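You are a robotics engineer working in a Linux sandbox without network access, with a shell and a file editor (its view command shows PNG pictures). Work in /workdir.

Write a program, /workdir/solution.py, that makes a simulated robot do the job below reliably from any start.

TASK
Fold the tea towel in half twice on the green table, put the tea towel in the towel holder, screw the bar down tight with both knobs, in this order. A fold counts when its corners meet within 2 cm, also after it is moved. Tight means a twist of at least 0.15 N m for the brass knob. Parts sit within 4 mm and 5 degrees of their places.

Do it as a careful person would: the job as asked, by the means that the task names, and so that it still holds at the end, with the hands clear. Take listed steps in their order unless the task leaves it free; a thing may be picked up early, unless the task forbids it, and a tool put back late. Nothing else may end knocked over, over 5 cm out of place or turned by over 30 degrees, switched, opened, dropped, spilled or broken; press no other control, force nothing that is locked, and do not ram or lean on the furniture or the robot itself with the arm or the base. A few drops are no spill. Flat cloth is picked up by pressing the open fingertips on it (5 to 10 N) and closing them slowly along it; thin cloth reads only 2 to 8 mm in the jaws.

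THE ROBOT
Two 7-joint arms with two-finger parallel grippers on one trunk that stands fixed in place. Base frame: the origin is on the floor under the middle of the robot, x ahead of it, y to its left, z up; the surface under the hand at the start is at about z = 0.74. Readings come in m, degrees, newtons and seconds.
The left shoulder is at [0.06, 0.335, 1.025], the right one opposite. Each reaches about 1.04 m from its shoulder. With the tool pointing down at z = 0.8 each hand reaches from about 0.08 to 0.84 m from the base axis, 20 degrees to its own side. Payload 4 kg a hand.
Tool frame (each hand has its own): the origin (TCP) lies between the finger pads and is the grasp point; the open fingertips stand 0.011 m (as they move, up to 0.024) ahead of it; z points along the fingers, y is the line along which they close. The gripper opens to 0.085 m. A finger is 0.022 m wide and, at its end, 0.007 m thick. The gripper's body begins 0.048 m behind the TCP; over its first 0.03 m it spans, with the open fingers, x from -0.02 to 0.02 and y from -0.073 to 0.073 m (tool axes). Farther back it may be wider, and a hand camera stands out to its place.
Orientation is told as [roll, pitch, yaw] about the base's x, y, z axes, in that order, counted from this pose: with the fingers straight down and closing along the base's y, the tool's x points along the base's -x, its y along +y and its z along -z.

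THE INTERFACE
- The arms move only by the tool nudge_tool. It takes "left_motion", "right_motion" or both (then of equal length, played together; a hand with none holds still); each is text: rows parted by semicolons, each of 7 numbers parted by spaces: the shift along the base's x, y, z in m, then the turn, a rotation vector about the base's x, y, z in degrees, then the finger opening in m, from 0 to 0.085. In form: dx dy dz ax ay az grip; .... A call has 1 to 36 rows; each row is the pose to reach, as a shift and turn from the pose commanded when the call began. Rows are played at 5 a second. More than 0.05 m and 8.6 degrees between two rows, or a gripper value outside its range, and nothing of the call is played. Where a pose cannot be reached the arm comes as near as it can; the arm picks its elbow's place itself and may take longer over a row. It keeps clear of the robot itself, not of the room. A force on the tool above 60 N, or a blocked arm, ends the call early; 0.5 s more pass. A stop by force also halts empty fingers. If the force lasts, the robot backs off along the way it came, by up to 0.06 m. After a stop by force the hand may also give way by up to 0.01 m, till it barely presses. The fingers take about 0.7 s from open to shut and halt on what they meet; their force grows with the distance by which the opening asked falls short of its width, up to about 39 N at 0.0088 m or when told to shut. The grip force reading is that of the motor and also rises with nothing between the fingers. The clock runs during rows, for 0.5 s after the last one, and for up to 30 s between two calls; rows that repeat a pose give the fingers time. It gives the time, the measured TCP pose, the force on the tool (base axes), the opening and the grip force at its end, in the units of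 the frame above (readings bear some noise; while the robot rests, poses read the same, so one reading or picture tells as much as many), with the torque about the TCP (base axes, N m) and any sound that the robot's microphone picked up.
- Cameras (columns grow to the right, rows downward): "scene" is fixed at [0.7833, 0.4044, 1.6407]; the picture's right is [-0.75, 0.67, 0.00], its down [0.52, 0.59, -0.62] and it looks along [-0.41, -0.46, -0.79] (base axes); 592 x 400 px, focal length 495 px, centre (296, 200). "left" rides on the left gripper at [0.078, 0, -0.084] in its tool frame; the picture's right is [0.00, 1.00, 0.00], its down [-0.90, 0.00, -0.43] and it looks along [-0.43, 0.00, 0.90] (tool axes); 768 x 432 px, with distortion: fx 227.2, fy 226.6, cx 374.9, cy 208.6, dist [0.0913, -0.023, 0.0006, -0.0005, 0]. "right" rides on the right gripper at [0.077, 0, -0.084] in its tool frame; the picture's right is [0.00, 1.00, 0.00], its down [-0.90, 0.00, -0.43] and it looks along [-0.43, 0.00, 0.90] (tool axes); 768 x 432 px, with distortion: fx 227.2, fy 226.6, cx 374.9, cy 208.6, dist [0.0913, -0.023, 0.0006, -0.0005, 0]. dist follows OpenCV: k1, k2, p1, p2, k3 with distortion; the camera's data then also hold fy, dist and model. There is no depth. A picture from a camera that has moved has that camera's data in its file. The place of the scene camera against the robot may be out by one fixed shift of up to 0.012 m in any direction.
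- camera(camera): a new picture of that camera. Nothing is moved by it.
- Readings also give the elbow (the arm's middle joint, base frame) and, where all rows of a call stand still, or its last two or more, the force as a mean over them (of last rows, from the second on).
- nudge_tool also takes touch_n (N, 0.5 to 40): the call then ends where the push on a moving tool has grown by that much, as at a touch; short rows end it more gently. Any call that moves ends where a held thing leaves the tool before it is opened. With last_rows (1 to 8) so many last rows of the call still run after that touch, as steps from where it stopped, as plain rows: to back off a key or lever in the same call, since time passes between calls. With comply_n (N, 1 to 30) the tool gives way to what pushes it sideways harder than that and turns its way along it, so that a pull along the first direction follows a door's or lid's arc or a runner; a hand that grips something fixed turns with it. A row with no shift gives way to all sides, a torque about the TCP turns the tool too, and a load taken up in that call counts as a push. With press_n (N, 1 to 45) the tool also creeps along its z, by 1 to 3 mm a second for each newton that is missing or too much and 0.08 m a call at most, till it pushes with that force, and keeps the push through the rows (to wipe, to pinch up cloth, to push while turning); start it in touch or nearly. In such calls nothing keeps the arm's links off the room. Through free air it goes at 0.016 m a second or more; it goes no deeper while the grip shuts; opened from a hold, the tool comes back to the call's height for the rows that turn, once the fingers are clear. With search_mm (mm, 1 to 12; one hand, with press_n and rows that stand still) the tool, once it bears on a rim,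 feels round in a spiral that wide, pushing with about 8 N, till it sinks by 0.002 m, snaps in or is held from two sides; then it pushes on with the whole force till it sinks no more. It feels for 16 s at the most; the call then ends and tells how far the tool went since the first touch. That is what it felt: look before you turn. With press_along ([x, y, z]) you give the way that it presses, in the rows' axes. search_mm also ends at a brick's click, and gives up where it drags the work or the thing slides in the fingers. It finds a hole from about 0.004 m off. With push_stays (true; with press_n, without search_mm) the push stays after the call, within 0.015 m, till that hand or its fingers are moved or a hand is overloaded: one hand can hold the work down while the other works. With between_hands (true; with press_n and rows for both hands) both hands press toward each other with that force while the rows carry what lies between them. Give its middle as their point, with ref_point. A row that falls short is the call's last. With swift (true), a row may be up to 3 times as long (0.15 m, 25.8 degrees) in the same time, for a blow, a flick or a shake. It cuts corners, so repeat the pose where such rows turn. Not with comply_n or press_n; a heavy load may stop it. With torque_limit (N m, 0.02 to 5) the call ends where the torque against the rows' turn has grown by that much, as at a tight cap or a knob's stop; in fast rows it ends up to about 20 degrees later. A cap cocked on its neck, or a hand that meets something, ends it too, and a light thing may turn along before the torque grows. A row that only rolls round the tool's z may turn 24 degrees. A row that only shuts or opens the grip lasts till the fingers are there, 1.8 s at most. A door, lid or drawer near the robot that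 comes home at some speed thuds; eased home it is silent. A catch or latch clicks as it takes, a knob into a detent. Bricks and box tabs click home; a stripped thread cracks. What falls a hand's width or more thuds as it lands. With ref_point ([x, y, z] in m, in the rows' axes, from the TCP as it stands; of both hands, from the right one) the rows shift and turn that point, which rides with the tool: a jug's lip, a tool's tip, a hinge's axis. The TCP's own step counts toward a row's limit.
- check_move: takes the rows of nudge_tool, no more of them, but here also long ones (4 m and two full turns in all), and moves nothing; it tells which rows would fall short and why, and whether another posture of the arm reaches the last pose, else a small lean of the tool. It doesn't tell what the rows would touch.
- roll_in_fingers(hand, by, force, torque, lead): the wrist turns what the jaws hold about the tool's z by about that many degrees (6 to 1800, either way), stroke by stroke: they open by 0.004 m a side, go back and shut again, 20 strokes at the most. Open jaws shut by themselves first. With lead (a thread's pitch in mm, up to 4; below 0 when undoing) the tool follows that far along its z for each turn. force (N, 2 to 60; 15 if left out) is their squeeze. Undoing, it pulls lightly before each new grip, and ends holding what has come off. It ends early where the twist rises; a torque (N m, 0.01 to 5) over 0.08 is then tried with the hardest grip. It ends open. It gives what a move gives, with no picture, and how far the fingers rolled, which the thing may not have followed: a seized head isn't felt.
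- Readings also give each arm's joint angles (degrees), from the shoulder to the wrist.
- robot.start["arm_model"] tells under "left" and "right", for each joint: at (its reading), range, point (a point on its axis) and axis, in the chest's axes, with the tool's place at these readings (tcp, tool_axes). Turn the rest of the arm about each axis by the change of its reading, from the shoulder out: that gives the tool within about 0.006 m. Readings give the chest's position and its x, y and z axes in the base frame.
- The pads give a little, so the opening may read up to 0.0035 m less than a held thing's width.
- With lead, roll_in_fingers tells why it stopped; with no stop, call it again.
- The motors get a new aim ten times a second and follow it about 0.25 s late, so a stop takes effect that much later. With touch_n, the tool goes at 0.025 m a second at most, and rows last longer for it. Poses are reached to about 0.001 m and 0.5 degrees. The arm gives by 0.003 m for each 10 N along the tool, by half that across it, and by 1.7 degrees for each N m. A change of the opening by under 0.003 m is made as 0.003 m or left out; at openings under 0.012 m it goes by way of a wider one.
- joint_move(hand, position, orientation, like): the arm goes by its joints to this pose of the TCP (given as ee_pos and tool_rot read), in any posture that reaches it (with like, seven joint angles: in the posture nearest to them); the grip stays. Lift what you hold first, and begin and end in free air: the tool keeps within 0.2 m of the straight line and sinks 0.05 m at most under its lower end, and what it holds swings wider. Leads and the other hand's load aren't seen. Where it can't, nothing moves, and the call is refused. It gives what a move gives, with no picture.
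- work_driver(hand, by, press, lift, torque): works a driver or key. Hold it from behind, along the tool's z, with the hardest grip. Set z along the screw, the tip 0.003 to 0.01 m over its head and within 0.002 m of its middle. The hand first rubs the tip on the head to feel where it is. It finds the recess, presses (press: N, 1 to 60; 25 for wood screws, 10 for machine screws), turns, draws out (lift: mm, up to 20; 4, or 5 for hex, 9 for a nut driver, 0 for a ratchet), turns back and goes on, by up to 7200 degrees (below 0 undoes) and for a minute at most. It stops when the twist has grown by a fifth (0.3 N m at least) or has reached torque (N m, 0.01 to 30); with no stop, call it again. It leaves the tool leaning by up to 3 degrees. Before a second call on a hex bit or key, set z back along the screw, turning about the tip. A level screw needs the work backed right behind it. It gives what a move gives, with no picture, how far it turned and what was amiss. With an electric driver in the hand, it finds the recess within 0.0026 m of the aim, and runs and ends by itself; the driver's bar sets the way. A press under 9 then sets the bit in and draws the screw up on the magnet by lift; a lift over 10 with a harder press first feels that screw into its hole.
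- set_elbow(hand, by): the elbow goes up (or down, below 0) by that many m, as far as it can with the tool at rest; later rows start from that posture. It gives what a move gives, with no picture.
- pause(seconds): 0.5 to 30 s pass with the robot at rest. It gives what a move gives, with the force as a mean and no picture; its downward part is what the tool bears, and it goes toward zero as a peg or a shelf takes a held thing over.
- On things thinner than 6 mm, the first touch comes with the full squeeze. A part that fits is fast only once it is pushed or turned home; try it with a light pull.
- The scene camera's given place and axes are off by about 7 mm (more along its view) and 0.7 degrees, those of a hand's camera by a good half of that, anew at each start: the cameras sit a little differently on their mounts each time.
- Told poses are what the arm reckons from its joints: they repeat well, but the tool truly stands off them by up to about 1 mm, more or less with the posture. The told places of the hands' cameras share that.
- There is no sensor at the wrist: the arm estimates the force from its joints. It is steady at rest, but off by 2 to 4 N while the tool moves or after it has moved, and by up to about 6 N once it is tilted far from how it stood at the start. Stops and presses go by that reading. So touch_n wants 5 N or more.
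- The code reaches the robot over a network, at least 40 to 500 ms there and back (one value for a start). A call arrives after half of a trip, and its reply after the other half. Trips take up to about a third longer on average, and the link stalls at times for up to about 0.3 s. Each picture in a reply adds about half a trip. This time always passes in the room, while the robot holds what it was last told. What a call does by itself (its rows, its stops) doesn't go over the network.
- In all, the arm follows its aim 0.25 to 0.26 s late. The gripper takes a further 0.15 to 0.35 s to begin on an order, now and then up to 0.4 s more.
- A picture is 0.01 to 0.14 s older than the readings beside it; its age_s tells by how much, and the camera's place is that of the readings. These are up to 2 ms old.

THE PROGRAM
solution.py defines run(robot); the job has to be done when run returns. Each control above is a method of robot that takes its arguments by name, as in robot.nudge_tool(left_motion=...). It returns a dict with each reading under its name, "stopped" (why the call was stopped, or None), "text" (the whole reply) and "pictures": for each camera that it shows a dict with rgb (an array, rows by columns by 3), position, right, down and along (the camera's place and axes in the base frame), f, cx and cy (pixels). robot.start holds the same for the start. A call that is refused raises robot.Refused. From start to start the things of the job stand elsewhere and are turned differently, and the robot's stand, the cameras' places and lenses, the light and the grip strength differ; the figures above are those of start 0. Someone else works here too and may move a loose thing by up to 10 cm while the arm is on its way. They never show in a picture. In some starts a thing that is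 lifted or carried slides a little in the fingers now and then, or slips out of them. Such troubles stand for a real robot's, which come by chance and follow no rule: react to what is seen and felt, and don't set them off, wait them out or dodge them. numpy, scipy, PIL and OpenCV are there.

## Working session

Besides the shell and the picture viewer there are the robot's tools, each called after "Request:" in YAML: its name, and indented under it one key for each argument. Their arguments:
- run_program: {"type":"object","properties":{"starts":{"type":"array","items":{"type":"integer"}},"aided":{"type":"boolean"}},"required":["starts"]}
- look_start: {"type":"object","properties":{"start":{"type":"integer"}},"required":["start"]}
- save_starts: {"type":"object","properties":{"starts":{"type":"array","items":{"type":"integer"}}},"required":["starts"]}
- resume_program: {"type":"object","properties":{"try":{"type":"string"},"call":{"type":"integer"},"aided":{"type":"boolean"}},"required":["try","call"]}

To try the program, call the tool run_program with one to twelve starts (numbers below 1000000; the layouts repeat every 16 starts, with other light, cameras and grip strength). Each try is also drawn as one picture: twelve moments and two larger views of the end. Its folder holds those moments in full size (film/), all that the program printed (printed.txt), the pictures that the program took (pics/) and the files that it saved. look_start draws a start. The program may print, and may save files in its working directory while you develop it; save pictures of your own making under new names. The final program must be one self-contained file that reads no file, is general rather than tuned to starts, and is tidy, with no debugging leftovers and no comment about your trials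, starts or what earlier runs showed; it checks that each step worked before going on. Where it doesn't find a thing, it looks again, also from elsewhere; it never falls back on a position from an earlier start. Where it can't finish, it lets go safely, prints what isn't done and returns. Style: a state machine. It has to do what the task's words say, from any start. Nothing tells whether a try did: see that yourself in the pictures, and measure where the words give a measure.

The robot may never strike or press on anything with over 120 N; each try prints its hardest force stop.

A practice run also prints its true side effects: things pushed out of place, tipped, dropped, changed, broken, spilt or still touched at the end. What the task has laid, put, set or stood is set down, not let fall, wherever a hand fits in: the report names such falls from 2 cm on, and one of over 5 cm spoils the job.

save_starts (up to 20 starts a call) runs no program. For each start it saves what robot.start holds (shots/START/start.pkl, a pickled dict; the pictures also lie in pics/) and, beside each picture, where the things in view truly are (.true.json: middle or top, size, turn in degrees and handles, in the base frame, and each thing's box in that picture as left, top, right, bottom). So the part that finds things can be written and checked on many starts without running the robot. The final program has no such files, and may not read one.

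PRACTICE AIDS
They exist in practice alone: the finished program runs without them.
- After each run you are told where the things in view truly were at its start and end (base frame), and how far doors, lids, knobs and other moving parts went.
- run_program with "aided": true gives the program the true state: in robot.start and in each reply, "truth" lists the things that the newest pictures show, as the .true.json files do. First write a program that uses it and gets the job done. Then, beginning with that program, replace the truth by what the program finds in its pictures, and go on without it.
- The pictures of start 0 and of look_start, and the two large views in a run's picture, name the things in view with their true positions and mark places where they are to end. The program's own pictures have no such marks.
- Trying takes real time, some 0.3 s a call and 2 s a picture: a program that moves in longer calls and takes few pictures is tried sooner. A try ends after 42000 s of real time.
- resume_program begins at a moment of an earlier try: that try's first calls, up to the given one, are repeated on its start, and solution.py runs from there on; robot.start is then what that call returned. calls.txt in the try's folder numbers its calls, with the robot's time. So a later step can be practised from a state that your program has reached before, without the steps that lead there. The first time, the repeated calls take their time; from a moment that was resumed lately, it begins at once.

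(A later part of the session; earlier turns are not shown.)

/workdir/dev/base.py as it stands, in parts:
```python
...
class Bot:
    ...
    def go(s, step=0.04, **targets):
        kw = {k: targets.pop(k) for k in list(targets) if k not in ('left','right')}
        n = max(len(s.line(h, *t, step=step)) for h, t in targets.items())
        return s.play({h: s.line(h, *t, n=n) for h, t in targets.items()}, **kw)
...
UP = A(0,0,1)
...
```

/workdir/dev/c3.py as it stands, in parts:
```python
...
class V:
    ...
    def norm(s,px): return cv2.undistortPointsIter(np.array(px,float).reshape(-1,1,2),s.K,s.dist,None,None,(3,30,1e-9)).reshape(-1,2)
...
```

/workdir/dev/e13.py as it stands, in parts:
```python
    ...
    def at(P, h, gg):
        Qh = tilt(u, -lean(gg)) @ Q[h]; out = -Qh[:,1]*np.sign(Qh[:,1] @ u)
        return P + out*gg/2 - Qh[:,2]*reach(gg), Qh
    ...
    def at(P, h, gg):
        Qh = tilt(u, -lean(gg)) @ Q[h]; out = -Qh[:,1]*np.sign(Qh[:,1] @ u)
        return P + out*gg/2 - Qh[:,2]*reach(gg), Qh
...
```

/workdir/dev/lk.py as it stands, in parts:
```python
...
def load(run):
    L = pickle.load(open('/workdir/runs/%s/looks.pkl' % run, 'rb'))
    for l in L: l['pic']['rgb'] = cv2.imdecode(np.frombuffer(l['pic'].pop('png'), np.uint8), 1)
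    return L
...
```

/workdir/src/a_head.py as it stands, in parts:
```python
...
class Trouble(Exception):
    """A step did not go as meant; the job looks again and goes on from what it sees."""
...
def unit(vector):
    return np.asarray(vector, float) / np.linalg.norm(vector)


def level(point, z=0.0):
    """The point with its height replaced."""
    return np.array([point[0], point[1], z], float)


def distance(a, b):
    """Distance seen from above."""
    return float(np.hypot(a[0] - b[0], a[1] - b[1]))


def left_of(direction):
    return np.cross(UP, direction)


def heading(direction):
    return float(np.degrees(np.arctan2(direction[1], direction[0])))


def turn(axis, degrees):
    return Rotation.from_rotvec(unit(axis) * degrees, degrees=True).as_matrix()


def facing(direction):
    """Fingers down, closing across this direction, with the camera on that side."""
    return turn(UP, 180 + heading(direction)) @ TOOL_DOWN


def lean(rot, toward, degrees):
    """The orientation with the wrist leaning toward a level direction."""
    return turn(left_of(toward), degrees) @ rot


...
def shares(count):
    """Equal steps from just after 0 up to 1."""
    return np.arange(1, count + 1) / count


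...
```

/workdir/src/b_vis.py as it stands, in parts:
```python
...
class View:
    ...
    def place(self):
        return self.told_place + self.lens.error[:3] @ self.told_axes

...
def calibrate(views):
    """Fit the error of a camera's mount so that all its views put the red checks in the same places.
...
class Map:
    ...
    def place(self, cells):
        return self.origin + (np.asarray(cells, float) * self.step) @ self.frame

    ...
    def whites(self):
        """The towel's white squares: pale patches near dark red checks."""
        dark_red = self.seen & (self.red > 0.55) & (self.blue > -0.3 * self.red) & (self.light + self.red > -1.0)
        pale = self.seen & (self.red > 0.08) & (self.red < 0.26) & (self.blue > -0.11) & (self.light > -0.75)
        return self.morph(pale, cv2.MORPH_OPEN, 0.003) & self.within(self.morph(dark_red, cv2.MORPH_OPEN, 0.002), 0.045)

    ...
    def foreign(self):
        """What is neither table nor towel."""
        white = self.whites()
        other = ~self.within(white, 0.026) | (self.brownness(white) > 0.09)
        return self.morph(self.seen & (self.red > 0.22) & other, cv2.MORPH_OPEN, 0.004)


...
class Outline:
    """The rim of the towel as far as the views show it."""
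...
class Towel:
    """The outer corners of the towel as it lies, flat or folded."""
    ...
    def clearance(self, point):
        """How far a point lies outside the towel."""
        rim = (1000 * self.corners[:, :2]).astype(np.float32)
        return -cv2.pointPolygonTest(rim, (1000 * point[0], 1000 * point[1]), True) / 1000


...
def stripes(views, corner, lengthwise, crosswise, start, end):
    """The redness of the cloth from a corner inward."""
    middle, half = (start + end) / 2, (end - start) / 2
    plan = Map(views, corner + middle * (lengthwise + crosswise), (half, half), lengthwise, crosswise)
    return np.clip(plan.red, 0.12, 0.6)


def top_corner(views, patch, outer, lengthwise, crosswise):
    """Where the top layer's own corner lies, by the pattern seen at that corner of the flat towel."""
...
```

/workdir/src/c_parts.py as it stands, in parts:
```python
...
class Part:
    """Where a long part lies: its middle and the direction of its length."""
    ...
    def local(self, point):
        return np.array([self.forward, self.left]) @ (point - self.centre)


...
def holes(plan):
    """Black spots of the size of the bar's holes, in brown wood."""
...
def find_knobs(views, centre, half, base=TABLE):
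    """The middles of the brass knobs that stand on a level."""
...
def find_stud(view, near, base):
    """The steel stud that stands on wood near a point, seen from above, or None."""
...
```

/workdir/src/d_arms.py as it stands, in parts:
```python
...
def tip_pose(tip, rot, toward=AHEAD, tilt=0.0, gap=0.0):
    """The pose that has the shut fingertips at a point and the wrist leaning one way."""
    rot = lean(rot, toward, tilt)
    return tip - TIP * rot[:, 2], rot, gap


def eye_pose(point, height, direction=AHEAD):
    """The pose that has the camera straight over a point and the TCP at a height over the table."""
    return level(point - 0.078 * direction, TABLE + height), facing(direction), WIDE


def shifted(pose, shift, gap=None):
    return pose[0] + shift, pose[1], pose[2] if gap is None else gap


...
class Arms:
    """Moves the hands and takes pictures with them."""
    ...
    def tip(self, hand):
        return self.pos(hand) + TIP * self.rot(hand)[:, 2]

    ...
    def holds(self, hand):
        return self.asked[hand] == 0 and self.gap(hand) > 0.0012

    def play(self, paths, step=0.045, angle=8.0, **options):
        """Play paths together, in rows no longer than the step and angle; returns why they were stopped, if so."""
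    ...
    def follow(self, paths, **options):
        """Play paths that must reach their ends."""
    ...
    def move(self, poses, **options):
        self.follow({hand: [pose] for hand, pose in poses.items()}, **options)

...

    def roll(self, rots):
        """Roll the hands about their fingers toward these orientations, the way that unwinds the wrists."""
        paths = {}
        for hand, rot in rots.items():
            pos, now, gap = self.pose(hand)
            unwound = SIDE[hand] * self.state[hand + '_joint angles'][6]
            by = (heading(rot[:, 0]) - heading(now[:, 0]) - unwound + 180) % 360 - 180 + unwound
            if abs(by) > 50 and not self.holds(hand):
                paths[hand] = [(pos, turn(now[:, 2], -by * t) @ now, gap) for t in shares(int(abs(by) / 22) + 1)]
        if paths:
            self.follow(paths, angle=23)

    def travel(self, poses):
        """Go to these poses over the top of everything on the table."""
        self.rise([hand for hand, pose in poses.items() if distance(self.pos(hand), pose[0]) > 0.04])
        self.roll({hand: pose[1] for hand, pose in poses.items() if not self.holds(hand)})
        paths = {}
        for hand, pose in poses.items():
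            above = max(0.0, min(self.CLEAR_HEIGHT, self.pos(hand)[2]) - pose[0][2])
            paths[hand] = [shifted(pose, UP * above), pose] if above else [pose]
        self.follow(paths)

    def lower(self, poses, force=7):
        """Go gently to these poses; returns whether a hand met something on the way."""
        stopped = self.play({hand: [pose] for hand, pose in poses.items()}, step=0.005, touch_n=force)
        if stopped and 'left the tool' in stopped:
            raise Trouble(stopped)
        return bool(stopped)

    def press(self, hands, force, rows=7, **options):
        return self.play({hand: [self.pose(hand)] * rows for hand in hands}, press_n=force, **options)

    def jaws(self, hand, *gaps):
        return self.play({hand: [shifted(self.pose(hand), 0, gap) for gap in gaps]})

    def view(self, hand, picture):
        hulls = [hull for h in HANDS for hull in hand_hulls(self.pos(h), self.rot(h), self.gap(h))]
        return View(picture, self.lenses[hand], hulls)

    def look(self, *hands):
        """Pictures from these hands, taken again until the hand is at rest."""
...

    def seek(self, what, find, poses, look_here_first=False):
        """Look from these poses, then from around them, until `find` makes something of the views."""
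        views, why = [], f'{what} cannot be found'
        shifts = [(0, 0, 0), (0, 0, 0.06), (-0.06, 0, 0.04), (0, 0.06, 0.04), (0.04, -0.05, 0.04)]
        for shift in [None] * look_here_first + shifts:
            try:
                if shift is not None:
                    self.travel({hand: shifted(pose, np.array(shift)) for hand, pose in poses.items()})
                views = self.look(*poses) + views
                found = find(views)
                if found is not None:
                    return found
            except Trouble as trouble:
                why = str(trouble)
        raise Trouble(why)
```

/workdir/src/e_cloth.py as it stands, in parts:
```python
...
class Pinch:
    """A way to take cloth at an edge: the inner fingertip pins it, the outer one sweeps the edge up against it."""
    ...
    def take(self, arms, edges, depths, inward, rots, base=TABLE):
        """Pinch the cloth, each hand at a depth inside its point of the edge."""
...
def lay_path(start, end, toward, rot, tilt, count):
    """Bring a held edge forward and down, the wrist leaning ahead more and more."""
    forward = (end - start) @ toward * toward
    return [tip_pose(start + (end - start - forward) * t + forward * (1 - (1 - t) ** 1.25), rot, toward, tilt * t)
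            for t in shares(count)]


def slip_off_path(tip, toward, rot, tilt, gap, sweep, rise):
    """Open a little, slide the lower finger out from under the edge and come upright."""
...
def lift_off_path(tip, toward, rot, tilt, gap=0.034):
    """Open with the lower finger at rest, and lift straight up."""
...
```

```bash
cd /workdir; python3 - <<'EOF'
p='src/d_arms.py'; s=open(p).read()
a=s.index('    def roll(self, rots):'); b=s.index('    def lower(self')
s=s[:a]+'''    def roll(self, rots):
        """Roll the hands about their fingers toward these orientations, the way that unwinds the wrists."""
        paths = {}
        for hand, rot in rots.items():
            pos, now, gap = self.pose(hand)
            unwound = SIDE[hand] * self.state[hand + '_joint angles'][6]
            to_ahead = (180 - heading(now[:, 0]) - unwound) % 360 - 180 + unwound
            by = to_ahead + heading(rot[:, 0])
            if abs(by) > 50:
                paths[hand] = [(pos, turn(now[:, 2], -by * t) @ now, gap) for t in shares(int(abs(by) / 22) + 1)]
        if paths:
            self.follow(paths, angle=23)

    def travel(self, poses):
        """Go to these poses over the top of everything on the table; a hand that holds a thing keeps it."""
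        self.rise([hand for hand, pose in poses.items() if distance(self.pos(hand), pose[0]) > 0.04])
        self.roll({hand: pose[1] for hand, pose in poses.items()})
        paths = {}
        for hand, pose in poses.items():
            pose = shifted(pose, 0, 0.0) if self.holds(hand) else pose
            above = min(self.CLEAR_HEIGHT, self.pos(hand)[2]) - pose[0][2]
            paths[hand] = [shifted(pose, UP * above), pose] if above > 0.005 else [pose]
        self.follow(paths)

'''+s[b:]
s=s.replace('''    def seek(self, what, find, poses, look_here_first=False):''','''    def seek(self, what, find, poses):''')
s=s.replace('''        shifts = [(0, 0, 0), (0, 0, 0.06), (-0.06, 0, 0.04), (0, 0.06, 0.04), (0.04, -0.05, 0.04)]
        for shift in [None] * look_here_first + shifts:
            try:
                if shift is not None:
                    self.travel({hand: shifted(pose, np.array(shift)) for hand, pose in poses.items()})
                views = self.look(*poses) + views
                found = find(views)
                if found is not None:
                    return found
            except Trouble as trouble:
                why = str(trouble)
        raise Trouble(why)
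''','''        for shift in (0, 0, 0), (0, 0, 0.06), (-0.06, 0, 0.04), (0, 0.06, 0.04), (0.04, -0.05, 0.04):
            try:
                self.travel({hand: shifted(pose, np.array(shift)) for hand, pose in poses.items()})
                views = self.look(*poses) + views
                found = find(views)
                if found is not None:
                    return found
            except Trouble as trouble:
                why = str(trouble)
        raise Trouble(why)
''')
open(p,'w').write(s)
EOF
cat > src/f_job.py <<'EOF'


# ---------------------------------------------------------------- the job

ONE_LAYER = Pinch(thickness=0.002, force=8, most_lean=2.5, spare=0.008, least_gap=0.0012)
TWO_LAYERS = Pinch(thickness=0.0028, force=8, most_lean=7, spare=0.008, least_gap=0.0012)
FOUR_LAYERS = Pinch(thickness=0.005, force=10, most_lean=16, spare=0.012, least_gap=0.0012)
FIRST_DEPTH, FIRST_INSET, FIRST_SHIFT = 0.039, 0.036, 0.0
SECOND_DEPTH = {LEFT: 0.040, RIGHT: 0.046}
SECOND_INSET = {LEFT: 0.028, RIGHT: 0.022}
SECOND_OVER = 0.006
STOW_DEPTH, STOW_SHARE = 0.030, 0.32
NEAT, FAIR, MEETING = 0.011, 0.016, 0.02        # between corners
GRASP_HEIGHT = 0.027        # of the TCP over what a bar or knob stands on
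BAR_TOP = TABLE + END_WALL + BAR_HEIGHT
TIGHT = 0.25                # N m
WORK_CENTRE, WORK_HALF = np.array([0.6, -0.08, TABLE + 0.001]), (0.32, 0.48)
STEPS = ('fold the towel once', 'fold the towel twice', 'put the towel in the holder', 'lay the bar on',
         'tighten the first knob', 'tighten the second knob')


class Job:
    """The state machine. Each state looks, acts, checks, and returns the state that comes next."""
    MOST_STATES, MOST_TROUBLES = 60, 12

    def __init__(self, robot):
        self.arms = Arms(robot)
        self.first_views = {hand: [self.arms.view(hand, robot.start['pictures'][hand])] for hand in HANDS}
        self.steps_done, self.flaws = 0, []
        self.flat = None            # the towel as it lay at first
        self.patches = {}           # the pattern at its corners
        self.towel = None           # the towel as last seen
        self.holder = None
        self.knobs_on = []          # the ends of the holder that bear a knob
        self.park = None            # how to put away what the right hand carries

    def run(self):
        after_trouble = {self.clear_way: self.check_towel, self.fold_once: self.check_towel,
                         self.fold_twice: self.check_towel, self.stow: self.check_towel}
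        state, troubles = self.survey, 0
        for _ in range(self.MOST_STATES):
            try:
                state = state()
            except (Trouble, self.arms.robot.Refused) as trouble:
                print(f'{state.__name__}: {trouble}')
                self.let_go()
                state, troubles = after_trouble.get(state, state), troubles + 1
            if not state or troubles == self.MOST_TROUBLES:
                break
        self.let_go()
        self.withdraw()
        undone = [*STEPS[self.steps_done:], *self.flaws]
        print('Not done: ' + '; '.join(undone) if undone else 'The job is done.')

    # ------------------------------------------------------------ states with the towel

    def survey(self):
        """Find the flat towel, calibrate the cameras on its checks and learn the pattern at its corners."""
        arms, views, self.first_views = self.arms, self.first_views, {hand: [] for hand in HANDS}

        def keep(new_views):
            for hand, view in zip(HANDS, new_views):
                views[hand].append(view)
            return Towel(Outline(new_views, WORK_CENTRE, WORK_HALF))

        arms.travel({hand: eye_pose(np.array([0.63, 0.04 + 0.13 * SIDE[hand], 0]), 0.19) for hand in HANDS})
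        for hand in HANDS:
            views[hand] += arms.look(hand)
        towel = arms.seek('the towel', keep, self.overview())
        arms.travel({hand: eye_pose(towel.near[hand] + 0.03 * towel.forward + 0.03 * SIDE[hand] * towel.left, 0.11,
                                    SIDE[hand] * towel.left) for hand in HANDS})
        for hand in HANDS:
            views[hand] += arms.look(hand)
            if not calibrate(views[hand]) and not calibrate(views[hand][1:]):
                raise Trouble(f'the views of the {hand} camera do not agree')
        views = views[LEFT][-3:] + views[RIGHT][-3:]
        self.flat = self.towel = towel = Towel(Outline(views, WORK_CENTRE, WORK_HALF))
        self.patches = {(end, hand): stripes(views, corners[hand], sign * towel.forward, -SIDE[hand] * towel.left,
                                             0.002, 0.002 + PATCH)
                        for end, corners, sign in (('near', towel.near, 1), ('far', towel.far, -1)) for hand in HANDS}
        return self.clear_way

    def check_towel(self):
        """See by its size how often the towel is folded, and whether its corners meet."""
        sizes = np.array([(1, 1), (0.5, 1), (0.5, 0.5)]) * (self.flat.length, self.flat.width)

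        def find(views):
            towel = Towel(Outline(views, WORK_CENTRE, WORK_HALF))
            misfits = np.abs(sizes - (towel.length, towel.width)).max(axis=1)
            if misfits.min() > 0.05:
                raise Trouble('the towel lies in disorder')
            return towel, misfits.argmin()

        self.towel, self.steps_done = self.arms.seek('the towel', find, self.overview())
        if self.steps_done == 1:
            for hand in HANDS:
                self.neaten(hand, hand, self.patches['near', hand], FAIR)
        if self.steps_done == 2 and self.towel.far[LEFT][1] > 0:
            self.neaten(LEFT, LEFT, self.patches['far', RIGHT], FAIR)
        return self.clear_way

    def clear_way(self):
        """Park a bar or a knob that lies on the towel or where the fingers and the cloth have to go."""
        towel, folds = self.towel, self.steps_done
        holder = self.find_holder() if folds == 2 else None

        def in_the_way(point):
            return towel.clearance(point) < (0.002, 0.025, 0.028)[folds] + KNOB_WIDTH / 2

        def in_the_lane(point):
            along, left = holder.local(point)
            return abs(along) < HOLDER_LENGTH / 2 and 0 < left < holder.local(towel.centre)[1]

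        knobs = find_knobs(towel.outline.views, WORK_CENTRE, WORK_HALF)
        for knob in knobs:
            if in_the_way(knob) or (holder and in_the_lane(knob)):
                self.find_holder()
                self.take_knob(knob, [other for other in knobs if other is not knob])
                self.park_knob()
                return self.check_towel
        plan = towel.outline.plan
        if any(in_the_way(point) for point in plan.place(np.argwhere(plan.foreign() & (plan.blue > -0.3))[::9])):
            holder, bar = self.find_holder(), self.find_bar()
            if (holder.local(bar.centre)[1] > HOLDER_WIDTH / 2 + 0.05
                    and any(in_the_way(bar.at(along)) for along in np.linspace(-0.5, 0.5, 30) * STUD_SPAN)):
                self.take_bar(bar)
                self.park_bar()
                return self.check_towel
        return (self.fold_once, self.fold_twice, self.stow)[folds]

    def fold_once(self):
        """Carry the near edge onto the far one."""
        arms, towel, depth = self.arms, self.towel, FIRST_DEPTH
        forward = towel.forward
        outward = {hand: SIDE[hand] * towel.left for hand in HANDS}
        rots = {hand: facing(outward[hand]) for hand in HANDS}
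        arms.travel({hand: tip_pose(level(towel.near[hand] + 0.015 * forward - FIRST_INSET * outward[hand], TABLE + 0.05),
                                    rots[hand], gap=depth + ONE_LAYER.spare) for hand in HANDS})
        edges = {}
        for hand in HANDS:
            outline = Outline(arms.look(hand), level(towel.near[hand], TABLE + 0.001), (0.12, 0.12))
            corner = outline.corner(-forward, outward[hand])
            if distance(corner, towel.near[hand]) > 0.012:
                raise Trouble('the towel has moved')
            edges[hand] = corner - FIRST_INSET * outward[hand]
        ONE_LAYER.take(arms, edges, dict.fromkeys(HANDS, depth), forward, rots)

        # The lift draws the towel toward the robot and away from the loose parts.
        height = towel.length / 2 - depth + 0.02
        rise = [-0.063 * t * t * forward + 0.03 * min(1, 1.5 * t) * towel.left + height * t * UP for t in shares(12)]
        below = self.lift_edge(dict.fromkeys(HANDS, rise), forward, outward, rots, towel.length / 2)
        ends = {hand: level(below[hand] - (depth - 0.007) * forward - FIRST_INSET * outward[hand]
                            + FIRST_SHIFT * towel.left, TABLE + 0.008) for hand in HANDS}
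        arms.play({hand: lay_path(arms.tip(hand), ends[hand], forward, rots[hand], 17, 16) for hand in HANDS})
        arms.play({hand: slip_off_path(arms.tip(hand), forward, rots[hand], 17, 0.024, 0.04, 0.004) for hand in HANDS})
        return self.check_towel

    def fold_twice(self):
        """Carry the right edge onto the left one; the left hand takes its far end."""
        arms, towel = self.arms, self.towel
        toward = towel.left
        outward = {LEFT: towel.forward, RIGHT: -towel.forward}
        rots = dict.fromkeys(HANDS, facing(towel.forward))
        corners = {LEFT: towel.far[RIGHT], RIGHT: towel.near[RIGHT]}
        hover = {hand: tip_pose(level(corners[hand] - SECOND_INSET[hand] * outward[hand] - 0.04 * towel.forward
                                      + 0.015 * toward, TABLE + 0.06), rots[hand], gap=WIDE) for hand in HANDS}
        arms.travel({LEFT: shifted(hover[LEFT], 0.2 * toward + 0.04 * UP), RIGHT: hover[RIGHT]})
        arms.move(hover)
        edges = {}
        for hand in HANDS:
            outline = Outline(arms.look(hand), level(corners[hand], TABLE + 0.002), (0.12, 0.12))
            corner = outline.corner(outward[hand], -toward)
            if distance(corner, corners[hand]) > 0.015:
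                raise Trouble('the towel has moved')
            edges[hand] = outline.edge(corner - SECOND_INSET[hand] * outward[hand], -toward)[0]
        TWO_LAYERS.take(arms, edges, SECOND_DEPTH, toward, rots)

        rises = {hand: [(-0.045 * toward + (towel.width / 2 - SECOND_DEPTH[hand] + 0.012) * UP) * t for t in shares(9)]
                 for hand in HANDS}
        below = self.lift_edge(rises, toward, outward, rots, towel.width / 2)
        ends = {hand: level(below[hand] - (SECOND_DEPTH[hand] - SECOND_OVER) * toward
                            - SECOND_INSET[hand] * outward[hand], TABLE + 0.011) for hand in HANDS}
        # The hands keep their distance, so that the edge is neither stretched nor slack.
        span = (arms.tip(LEFT) - arms.tip(RIGHT)) @ towel.forward
        ends[RIGHT] += ((ends[LEFT] - ends[RIGHT]) @ towel.forward - span) * towel.forward
        arms.play({hand: lay_path(arms.tip(hand), ends[hand], toward, rots[hand], 22, 12) for hand in HANDS})
        arms.play({hand: lift_off_path(arms.tip(hand), toward, rots[hand], 22) for hand in HANDS})
        return self.check_towel

    def stow(self):
        """Take the folded towel at its crease and draw it over the holder's side wall into the tray."""
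        arms, towel, holder = self.arms, self.towel, self.holder
        crease = towel.near[RIGHT] + STOW_SHARE * (towel.far[RIGHT] - towel.near[RIGHT])
        in_tray = holder.local(crease)[1] < TRAY_WIDTH / 2
        base, rot = TABLE + TRAY_FLOOR * in_tray, facing(towel.forward)
        arms.travel({LEFT: eye_pose(level(crease) + 0.02 * AHEAD + 0.24 * LEFTWARD, 0.24),
                     RIGHT: tip_pose(level(crease - 0.04 * towel.forward, base + 0.065), rot, gap=WIDE)})
        outline = Outline(arms.look(RIGHT), level(crease, base + 0.003), (0.12, 0.12), in_tray)
        edge = outline.edge(crease, -towel.left, -0.025, 0.025)[0]
        if distance(edge, crease) > 0.02:
            raise Trouble('the towel has moved')
        FOUR_LAYERS.take(arms, {RIGHT: edge}, {RIGHT: STOW_DEPTH}, towel.left, {RIGHT: rot}, base)

        start = arms.tip(RIGHT)
        along = holder.local(start)[0] - holder.local(towel.centre)[0]
        left, yaw = holder.local(start)[1] - 0.05 * (not in_tray), -7.0

        def carry(left, height, tilt):
            forward = turn(UP, yaw) @ holder.forward
            return tip_pose(holder.at(along, left, TABLE + height), facing(forward), -left_of(forward), tilt)

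        def trailing_edge(height):
            """Where the edge that trails behind the fingers lies on the holder's axes, and how far askew."""
            def find(views):
                outline = Outline(views, level(expected, TABLE + height), (0.2, 0.12))
                forward = outline.forward()
                return Part(*[outline.corner(end * forward, left_of(forward)) for end in (-1, 1)])

            expected = holder.at(0, holder.local(arms.tip(RIGHT))[1] + towel.width - STOW_DEPTH)
            found = arms.seek('the edge of the towel', find,
                              {LEFT: eye_pose(expected + 0.05 * AHEAD + 0.07 * LEFTWARD, 0.24)})
            return holder.local(found.centre), heading(found.forward) - heading(holder.forward)

        lifted = holder.at(along, left, start[2] + 0.055)
        arms.follow({RIGHT: [tip_pose(start + (lifted - start) * t, rot, -towel.left, 16 + 14 * t) for t in shares(8)]})
        arms.move({RIGHT: carry(min(left, TRAY_WIDTH / 2), 0.06, 30)}, step=0.015)
        middle, askew = trailing_edge(0.012)
        yaw = np.clip(yaw - askew, -22, 10)
        along += np.clip(-middle[0] - 0.002 * askew, -0.02, 0.02)
        now = holder.local(arms.tip(RIGHT))[1]
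        left = min(now, max(-0.065, now + 0.078 - middle[1]) + 0.03)
        arms.move({RIGHT: carry(max(left, min(0.035, now)), 0.055, 30)}, step=0.012)
        arms.move({RIGHT: carry(left, 0.035, 25)}, step=0.01)
        middle, askew = trailing_edge(0.018)
        yaw = np.clip(yaw - askew, -22, 10)
        arms.play({RIGHT: [carry(max(-0.085, left + min(0, 0.073 - middle[1])), 0.026, 25)]}, step=0.008)
        forward = turn(UP, yaw) @ holder.forward
        arms.play({RIGHT: slip_off_path(arms.tip(RIGHT), -left_of(forward), facing(forward), 25, 0.02, 0.006, 0.008)})
        return self.check_stowed

    def check_stowed(self):
        """See that the towel lies inside the holder's walls, and stroke back what the move has shifted."""
        arms, holder = self.arms, self.holder

        def find(views):
            return Towel(Outline(views, holder.at(z=TABLE + TRAY_FLOOR + 0.002), (0.2, 0.2), in_tray=True))

        arms.travel({LEFT: self.aside()})
        self.towel = arms.seek('the towel', find, {RIGHT: eye_pose(holder.at(0.07), 0.19, holder.forward)})
        if np.max(np.abs([holder.local(corner) for corner in self.towel.corners])
                  - (TRAY_LENGTH / 2, TRAY_WIDTH / 2)) > 0.01:
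            return self.stow
        self.steps_done = 3
        if self.neaten(RIGHT, LEFT, self.patches['far', RIGHT], NEAT) > MEETING:
            self.flaws.append('keep the corners of the towel together')
        return self.lay_bar

    # ------------------------------------------------------------ states with the bar and the knobs

    def lay_bar(self):
        """Put the bar over both studs."""
        arms = self.arms
        holder, bar = self.find_holder(), self.find_bar()
        bias = self.take_bar(bar)
        top, seat = TABLE + STUD_TOP + GRASP_HEIGHT, TABLE + END_WALL + GRASP_HEIGHT
        arms.travel({RIGHT: (holder.at(z=top + 0.018), facing(holder.forward), 0.0)})
        held = self.bar_in_hand(bias)
        # The hand goes where the bar, as it sits in the fingers, is level over the studs.
        rot = turn(holder.left, held['rise']) @ facing(holder.forward)
        top, seat = top + held['drop'], seat + held['drop']
        arms.move({RIGHT: (holder.at(-held['slide'], 0, top + 0.006), rot, 0.0)})
        arms.lower({RIGHT: (level(arms.pos(RIGHT), seat - 0.008), rot, 0.0)})
        if arms.pos(RIGHT)[2] > seat + 0.004:
            arms.press([RIGHT], 8, search_mm=5)
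            arms.lower({RIGHT: (level(arms.pos(RIGHT), seat - 0.008), arms.rot(RIGHT), 0.0)}, force=10)
        if not arms.holds(RIGHT) or arms.pos(RIGHT)[2] > seat + 0.01:
            raise Trouble('the bar did not go over the studs')
        self.release()
        self.steps_done = 4
        return self.set_knob

    def set_knob(self):
        """Set a knob on the next free stud."""
        arms, end = self.arms, 1 if self.knobs_on else -1
        if not self.bar_is_on(self.find_holder()) and not self.knobs_on:
            self.steps_done = 3
            return self.lay_bar
        self.take_knob(*self.find_loose_knobs())
        arms.travel({RIGHT: eye_pose(self.holder.at(end * STUD_SPAN / 2), 0.115, -LEFTWARD)})
        self.hold_down(-end)
        stud = self.find_end(end, self.holder)
        top = TABLE + STUD_TOP + GRASP_HEIGHT
        above = level(stud, top + 0.006), facing(-LEFTWARD), 0.0
        arms.follow({RIGHT: [shifted(above, 0.012 * UP), above, above]}, step=0.03)
        arms.lower({RIGHT: shifted(above, -0.02 * UP)}, force=5)
        if arms.pos(RIGHT)[2] > top - 0.003:
            arms.press([RIGHT], 8, search_mm=6)
        if not arms.holds(RIGHT) or arms.pos(RIGHT)[2] > top - 0.002:
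            raise Trouble('the knob did not go onto the stud')
        self.park = None
        self.knobs_on.append(end)
        return self.tighten_knob

    def tighten_knob(self):
        """Screw the last knob down while the left hand keeps the holder from turning."""
        arms, end = self.arms, self.knobs_on[-1]
        if not arms.holds(RIGHT):
            try:
                knob = self.find_holder().at(end * STUD_SPAN / 2, 0, BAR_TOP + GRASP_HEIGHT + 0.002)
            except Trouble:
                self.knobs_on.pop()
                return self.set_knob
            self.hold_down(-end)
            arms.travel({RIGHT: (knob + 0.025 * UP, facing(AHEAD), 0.04)})
            arms.lower({RIGHT: (knob, facing(AHEAD), 0.04)})
        for _ in range(6):
            told = arms.screw(RIGHT, TIGHT)
            if 'twist at the wrist rose' in told or 'nothing' in told:
                break
        knob = arms.pos(RIGHT)
        self.release()
        if 'twist at the wrist rose' not in told or self.feel_top(knob) > BAR_TOP + KNOB_HEIGHT + 0.003:
            raise Trouble('the knob is not down tight')
        arms.rise(HANDS)
        self.steps_done = 4 + len(self.knobs_on)
        return self.set_knob if len(self.knobs_on) < 2 else None

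    # ------------------------------------------------------------ looking

    @staticmethod
    def overview():
        """Poses from which the two cameras together see the whole work area."""
        return {LEFT: eye_pose(np.array([0.58, 0.26, 0]), 0.21, LEFTWARD),
                RIGHT: eye_pose(np.array([0.58, -0.14, 0]), 0.21, -LEFTWARD)}

    @staticmethod
    def aside():
        """Where the left hand waits while the right one works."""
        return eye_pose(np.array([0.56, 0.24, 0]), 0.2)

    def make_room(self):
        if self.arms.pos(LEFT)[1] < 0.15:
            self.arms.travel({LEFT: self.aside()})

    def find_holder(self):
        self.make_room()
        rough = self.arms.seek('the holder', lambda views: find_holder(views, WORK_CENTRE, WORK_HALF),
                               {RIGHT: eye_pose(np.array([0.53, -0.32, 0]), 0.22, -LEFTWARD)})
        holder = Part(*[self.find_end(end, rough) for end in (-1, 1)])
        if abs(holder.span - STUD_SPAN) > 0.005:
            raise Trouble('the studs do not show where they should')
        self.holder = holder
        return holder

    def find_end(self, end, holder):
        """The stud at one end of the holder, or the knob on it, seen from straight above."""
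        def find(views):
            if end in self.knobs_on:
                return next(iter(find_knobs(views[:1], near, (0.045, 0.045), BAR_TOP)), None)
            return find_stud(views[0], near, BAR_TOP if self.steps_done > 3 else TABLE + END_WALL)

        near = holder.at(end * STUD_SPAN / 2)
        for _ in range(3):
            near = self.arms.seek('a stud', find, {RIGHT: eye_pose(near, 0.115, -LEFTWARD)})
            if distance(near, self.arms.pos(RIGHT) - 0.078 * LEFTWARD) < 0.009:
                break
        return near

    def find_bar(self):
        def find(views):
            for height in (0, END_WALL / 2, END_WALL):
                bar = find_bar(views, WORK_CENTRE, WORK_HALF, TABLE + BAR_HEIGHT + height)
                if bar:
                    # The distance between its holes tells how high it lies.
                    eye = views[0].place
                    centre = eye + (bar.centre - eye) * STUD_SPAN / bar.span
                    bar.centre = centre if centre[2] > TABLE + BAR_HEIGHT + 0.008 else bar.centre
                    return bar
            return None

        self.make_room()
        return self.arms.seek('the bar', find, {RIGHT: eye_pose(np.array([0.53, -0.16, 0]), 0.2, -LEFTWARD)})

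    def bar_is_on(self, holder):
        """Whether the bar lies along the line from stud to stud."""
        def find(views):
            plan = Map(views, holder.at(z=BAR_TOP), (STUD_SPAN / 2 - 0.03, 0.006), holder.forward)
            return plan.whites().mean() < 0.03 and (plan.red > 0.2).mean() > 0.8 if plan.seen.mean() > 0.9 else None

        return self.arms.seek('the bar', find, {RIGHT: eye_pose(holder.centre, 0.17, -LEFTWARD)})

    def bar_in_hand(self, bias):
        """How far the held bar has slid along itself, sunk, and risen at its far end."""
        arms = self.arms
        forward, middle = arms.rot(RIGHT)[:, 0], arms.pos(RIGHT) - (GRASP_HEIGHT - BAR_HEIGHT) * UP

        def find(views):
            eye, spots, ends = views[0].place, holes(Map(views[:1], middle, (0.2, 0.06), forward)), []
            for end in (-1, 1):
                hole = middle + end * STUD_SPAN / 2 * forward
                spot = min(spots, key=lambda spot: distance(spot, hole), default=None)
                if spot is None or distance(spot, hole) > 0.045:
                    return None
                ray = spot - bias - eye
                ends.append(eye + ray * ((middle - eye) @ left_of(forward)) / (ray @ left_of(forward)))
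            return ends

        near, far = arms.seek('the holes of the bar', find, {LEFT: self.watch_pose(middle)})
        slide, drop = ((near + far) / 2 - middle) @ forward, middle[2] - (near[2] + far[2]) / 2
        rise = np.degrees(np.arcsin((far[2] - near[2]) / np.linalg.norm(far - near)))
        return {'slide': slide * (abs(slide) > 0.0012), 'drop': drop * (abs(drop) > 0.003), 'rise': rise * (abs(rise) > 0.8)}

    @staticmethod
    def watch_pose(middle):
        """From here the left camera sees both ends of a bar whose middle the right hand is over."""
        return middle + 0.18 * LEFTWARD + 0.11 * UP, lean(facing(-LEFTWARD), LEFTWARD, 30), WIDE

    def find_loose_knobs(self):
        """A knob that is not on a stud, and any other such."""
        def find(views):
            eye = views[0].place
            fitted = [self.holder.at(end * STUD_SPAN / 2, 0, BAR_TOP + KNOB_HEIGHT / 2) for end in self.knobs_on]
            fitted = [eye + (knob - eye) * (eye[2] - TABLE - KNOB_HEIGHT / 2) / (eye[2] - knob[2]) for knob in fitted]
            knobs = [knob for knob in find_knobs(views[:1], WORK_CENTRE, WORK_HALF)
                     if all(distance(knob, other) > 0.015 for other in fitted)]
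            return (knobs[0], knobs[1:]) if knobs else None

        self.make_room()
        return self.arms.seek('a knob', find, {RIGHT: eye_pose(np.array([0.69, -0.28, 0]), 0.22, -LEFTWARD)})

    # ------------------------------------------------------------ steps with the towel

    def lift_edge(self, rises, toward, outward, rots, span):
        """Lift a pinched edge and bring it over the table again; returns the corners that it is to meet."""
        arms, paths = self.arms, {}
        for hand, rise in rises.items():
            start = level(arms.tip(hand), TABLE)
            paths[hand] = [tip_pose(start + shift, rots[hand])
                           for shift in rise + [rise[-1] + 0.07 * t * toward for t in shares(4)]]
        try:
            arms.follow(paths)
            if not all(arms.holds(hand) for hand in HANDS):
                raise Trouble('the cloth slipped from the fingers')
            return {hand: Outline(arms.look(hand), level(arms.tip(hand) + 0.85 * span * toward + 0.02 * outward[hand],
                                                         TABLE + 0.001), (0.14, 0.14)).corner(toward, outward[hand])
                    for hand in HANDS}
        except Trouble:
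            arms.play({hand: [tip_pose(level(arms.tip(hand), TABLE + 0.006) - 0.9 * (arms.tip(hand)[2] - TABLE) * toward,
                                       rots[hand])] for hand in HANDS}, step=0.02)
            raise

    def neaten(self, hand, side, patch, limit):
        """Stroke the top layer until its far corner on one side lies on the outer one; returns how far off it is."""
        arms, towel = self.arms, self.towel
        forward, outward, corner = towel.forward, SIDE[side] * towel.left, towel.far[side]
        in_tray = self.steps_done > 2

        def measure(views):
            outer = Outline(views, corner - 0.04 * (forward + outward) + 0.002 * UP, (0.13, 0.13), in_tray).corner(forward, outward)
            return outer, top_corner(views, patch, outer + 0.003 * UP, -forward, -outward)

        rot = facing(forward if self.steps_done > 1 else outward)
        for strokes_left in (2, 1, 0):
            outer, top = arms.seek('the corners', measure, {hand: eye_pose(corner - 0.012 * (forward + outward), 0.12, rot[:, 0])})
            apart = distance(top, outer)
            if apart < limit or not strokes_left:
                break
            start = level(top - 0.035 * forward - 0.03 * outward, corner[2] + 0.004)
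            stroke = level(outer - top) * min(0.04, apart - 0.004) / apart
            arms.travel({hand: tip_pose(start + 0.03 * UP, rot)})
            arms.move({hand: tip_pose(start, rot)}, step=0.012)
            arms.press([hand], 3, rows=5)
            pose = arms.pose(hand)
            arms.play({hand: [shifted(pose, stroke * t) for t in shares(8)]
                       + [shifted(pose, stroke + z * UP) for z in (0.005, 0.015, 0.035)]})
        print(f'After step {self.steps_done} the {side} corners are {1000 * apart:.0f} mm apart.')
        return apart

    # ------------------------------------------------------------ steps with the bar and the knobs

    def grasp(self, pose, width, park):
        """Go down around a thing, shut on it and lift it."""
        arms = self.arms
        if arms.lower({RIGHT: pose}) and arms.pos(RIGHT)[2] > pose[0][2] + 0.004:
            raise Trouble('the fingers met something on the way down')
        arms.jaws(RIGHT, width + 0.007, width - 0.002, 0, 0)
        if abs(arms.gap(RIGHT) - width) > 0.0035:
            arms.jaws(RIGHT, *[pose[2]] * 3)
            raise Trouble('the fingers did not close on the part')
        self.park = park
        arms.rise([RIGHT])

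    def release(self):
        self.park = None
        self.arms.jaws(RIGHT, 0.034, 0.036, 0.036)
        self.arms.rise([RIGHT], TABLE + 0.115)

    def set_down(self, point, rot):
        arms = self.arms
        arms.rise([RIGHT])
        arms.travel({RIGHT: (level(point, TABLE + GRASP_HEIGHT + 0.025), rot, 0.0)})
        arms.lower({RIGHT: (level(point, TABLE + GRASP_HEIGHT - 0.004), rot, 0.0)})
        self.release()

    def take_bar(self, bar):
        """Take the bar at its middle; returns how differently the left camera places it."""
        arms = self.arms
        pose = level(bar.centre, bar.centre[2] - BAR_HEIGHT + GRASP_HEIGHT), facing(bar.forward), 0.038
        arms.travel({RIGHT: shifted(pose, 0.03 * UP)})
        again = arms.seek('the bar', lambda views: find_bar(views[:1], bar.centre, (0.28, 0.2), bar.centre[2]),
                          {LEFT: self.watch_pose(bar.centre)})
        if distance(again.centre, bar.centre) > 0.006 or abs(heading(again.forward) - heading(bar.forward)) > 2:
            raise Trouble('the bar has moved')
        self.grasp(pose, BAR_WIDTH, self.park_bar)
        return again.centre - bar.centre

    def park_bar(self):
        self.make_room()
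        self.set_down(self.holder.at(0, HOLDER_WIDTH / 2 + 0.036), facing(self.holder.forward))

    def take_knob(self, knob, others):
        arms, holder = self.arms, self.holder
        base = TABLE + (TRAY_FLOOR + 0.006) * np.all(np.abs(holder.local(knob)) < (TRAY_LENGTH / 2, TRAY_WIDTH / 2))

        def find(views):
            return min(find_knobs(views[:1], knob, (0.13, 0.13), base), key=lambda k: distance(k, knob), default=None)

        def room(direction):
            """How free the two fingers are, with a little liking for the plain way round."""
            def fingers(out):
                return [knob + side * out * left_of(direction) + along * direction
                        for side in (-1, 1) for along in (-0.01, 0.01)]

            gaps = [distance(finger, other) - KNOB_WIDTH / 2 for finger in fingers(0.025) for other in others]
            gaps += [abs((np.abs(holder.local(finger)) - (STUD_SPAN / 2, HOLDER_WIDTH / 2)).max()) - 0.007
                     for finger in fingers(0.023) + fingers(0.036)]
            return min(*gaps, 0.016) - 0.00005 * abs(heading(direction))

        knob = arms.seek('the knob', find, {RIGHT: eye_pose(knob, 0.115, -LEFTWARD)})
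        direction = max((turn(UP, angle) @ AHEAD for angle in range(-90, 76, 15)), key=room)
        pose = level(knob, base + GRASP_HEIGHT), facing(direction), 0.04
        arms.travel({RIGHT: shifted(pose, 0.024 * UP)})
        again = find(arms.look(RIGHT))
        if again is None or distance(again, knob) > 0.005:
            raise Trouble('the knob has moved')
        self.grasp(pose, KNOB_WIDTH, self.park_knob)

    def park_knob(self):
        """Put the knob on a free place beyond the holder's far end."""
        arms = self.arms
        places = [self.holder.at(HOLDER_LENGTH / 2 + 0.06, left) for left in (0.0, 0.07, -0.06)]
        self.make_room()
        arms.travel({RIGHT: eye_pose(places[2], 0.16, -LEFTWARD)})
        taken = find_knobs(arms.look(RIGHT), places[0], (0.1, 0.15))
        self.set_down(max(places, key=lambda place: min([distance(place, knob) for knob in taken] + [0.06])), facing(AHEAD))

    def hold_down(self, end):
        """Press on an end wall of the holder with the left hand, and keep pressing."""
        arms = self.arms
        spot = self.holder.at(end * STUD_SPAN / 2, HOLDER_WIDTH / 2 - 0.025, TABLE + END_WALL)
        shoulder = np.array([0.06, 0.335, 0])
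        pose = tip_pose(spot, facing(self.holder.forward), unit(level(shoulder - spot)), 20)
        arms.travel({LEFT: shifted(pose, 0.015 * UP)})
        if not arms.lower({LEFT: shifted(pose, -0.004 * UP)}, force=6):
            raise Trouble('the left hand missed the holder')
        arms.press([LEFT], 12, press_along=[0, 0, -1], push_stays=True)

    def feel_top(self, point):
        """The height at which the shut fingers touch what lies under a point."""
        arms, rot = self.arms, self.arms.rot(RIGHT)
        arms.jaws(RIGHT, 0, 0)
        arms.move({RIGHT: tip_pose(level(point, BAR_TOP + KNOB_HEIGHT + 0.01), rot)})
        arms.lower({RIGHT: tip_pose(level(point, BAR_TOP + KNOB_HEIGHT - 0.005), rot)}, force=6)
        return arms.tip(RIGHT)[2]

    # ------------------------------------------------------------ ending

    def let_go(self):
        """Set down whatever the hands hold, open them and lift them clear."""
        arms = self.arms
        for hand in HANDS:
            try:
                if hand == RIGHT and self.park and arms.holds(hand):
                    self.park()
                if arms.holds(hand):
                    arms.lower({hand: shifted(arms.pose(hand), UP * (TABLE + 0.004 - arms.tip(hand)[2]))})
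                    arms.jaws(hand, *[arms.gap(hand) + 0.014] * 4)
                arms.rise([hand], TABLE + 0.12)
            except (Trouble, arms.robot.Refused) as trouble:
                print(f'letting go: {trouble}')
        self.park = None

    def withdraw(self):
        try:
            self.arms.travel({LEFT: self.aside()})
            self.arms.travel({RIGHT: eye_pose(np.array([0.56, -0.24, 0]), 0.22)})
        except (Trouble, self.arms.robot.Refused) as trouble:
            print(f'withdrawing: {trouble}')


def run(robot):
    Job(robot).run()
EOF
python3 - <<'EOF'
p='/workdir/src/d_arms.py'; s=open(p).read()
s=s.replace('''    def view(self, hand, picture):''','''    def screw(self, hand, torque):
        """Turn what is between the jaws until it takes this torque or the strokes run out; returns what is told."""
        self.state = self.robot.roll_in_fingers(hand=hand, by=1800, force=15, torque=torque, lead=THREAD_LEAD_MM)
        self.asked[hand] = self.gap(hand)
        return self.state['text']

    def view(self, hand, picture):''')
open(p,'w').write(s)
EOF
cat src/[a-f]_*.py > /tmp/sol.py; python3 -c "import sys; sys.path.insert(0,'/tmp'); import sol"; python3 - <<'EOF'
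import pickle
d=pickle.load(open('/workdir/shots/0/start.pkl','rb')); print(d.keys()); print(d['pictures']['left'].keys())
EOF
```

```text
dict_keys(['stopped', 'text', 'time_s', 'left_ee_pos', 'left_tool_rot', 'left_ft_force', 'left_wrist_torque', 'left_finger_gap', 'left_gripper_force', 'left_joint angles', 'left_elbow', 'right_ee_pos', 'right_tool_rot', 'right_ft_force', 'right_wrist_torque', 'right_finger_gap', 'right_gripper_force', 'right_joint angles', 'right_elbow', 'chest position', 'chest axes', 'pictures', 'arm_model'])
dict_keys(['position', 'right', 'down', 'along', 'f', 'cx', 'cy', 'fy', 'dist', 'model', 'age_s', 'rgb'])
```

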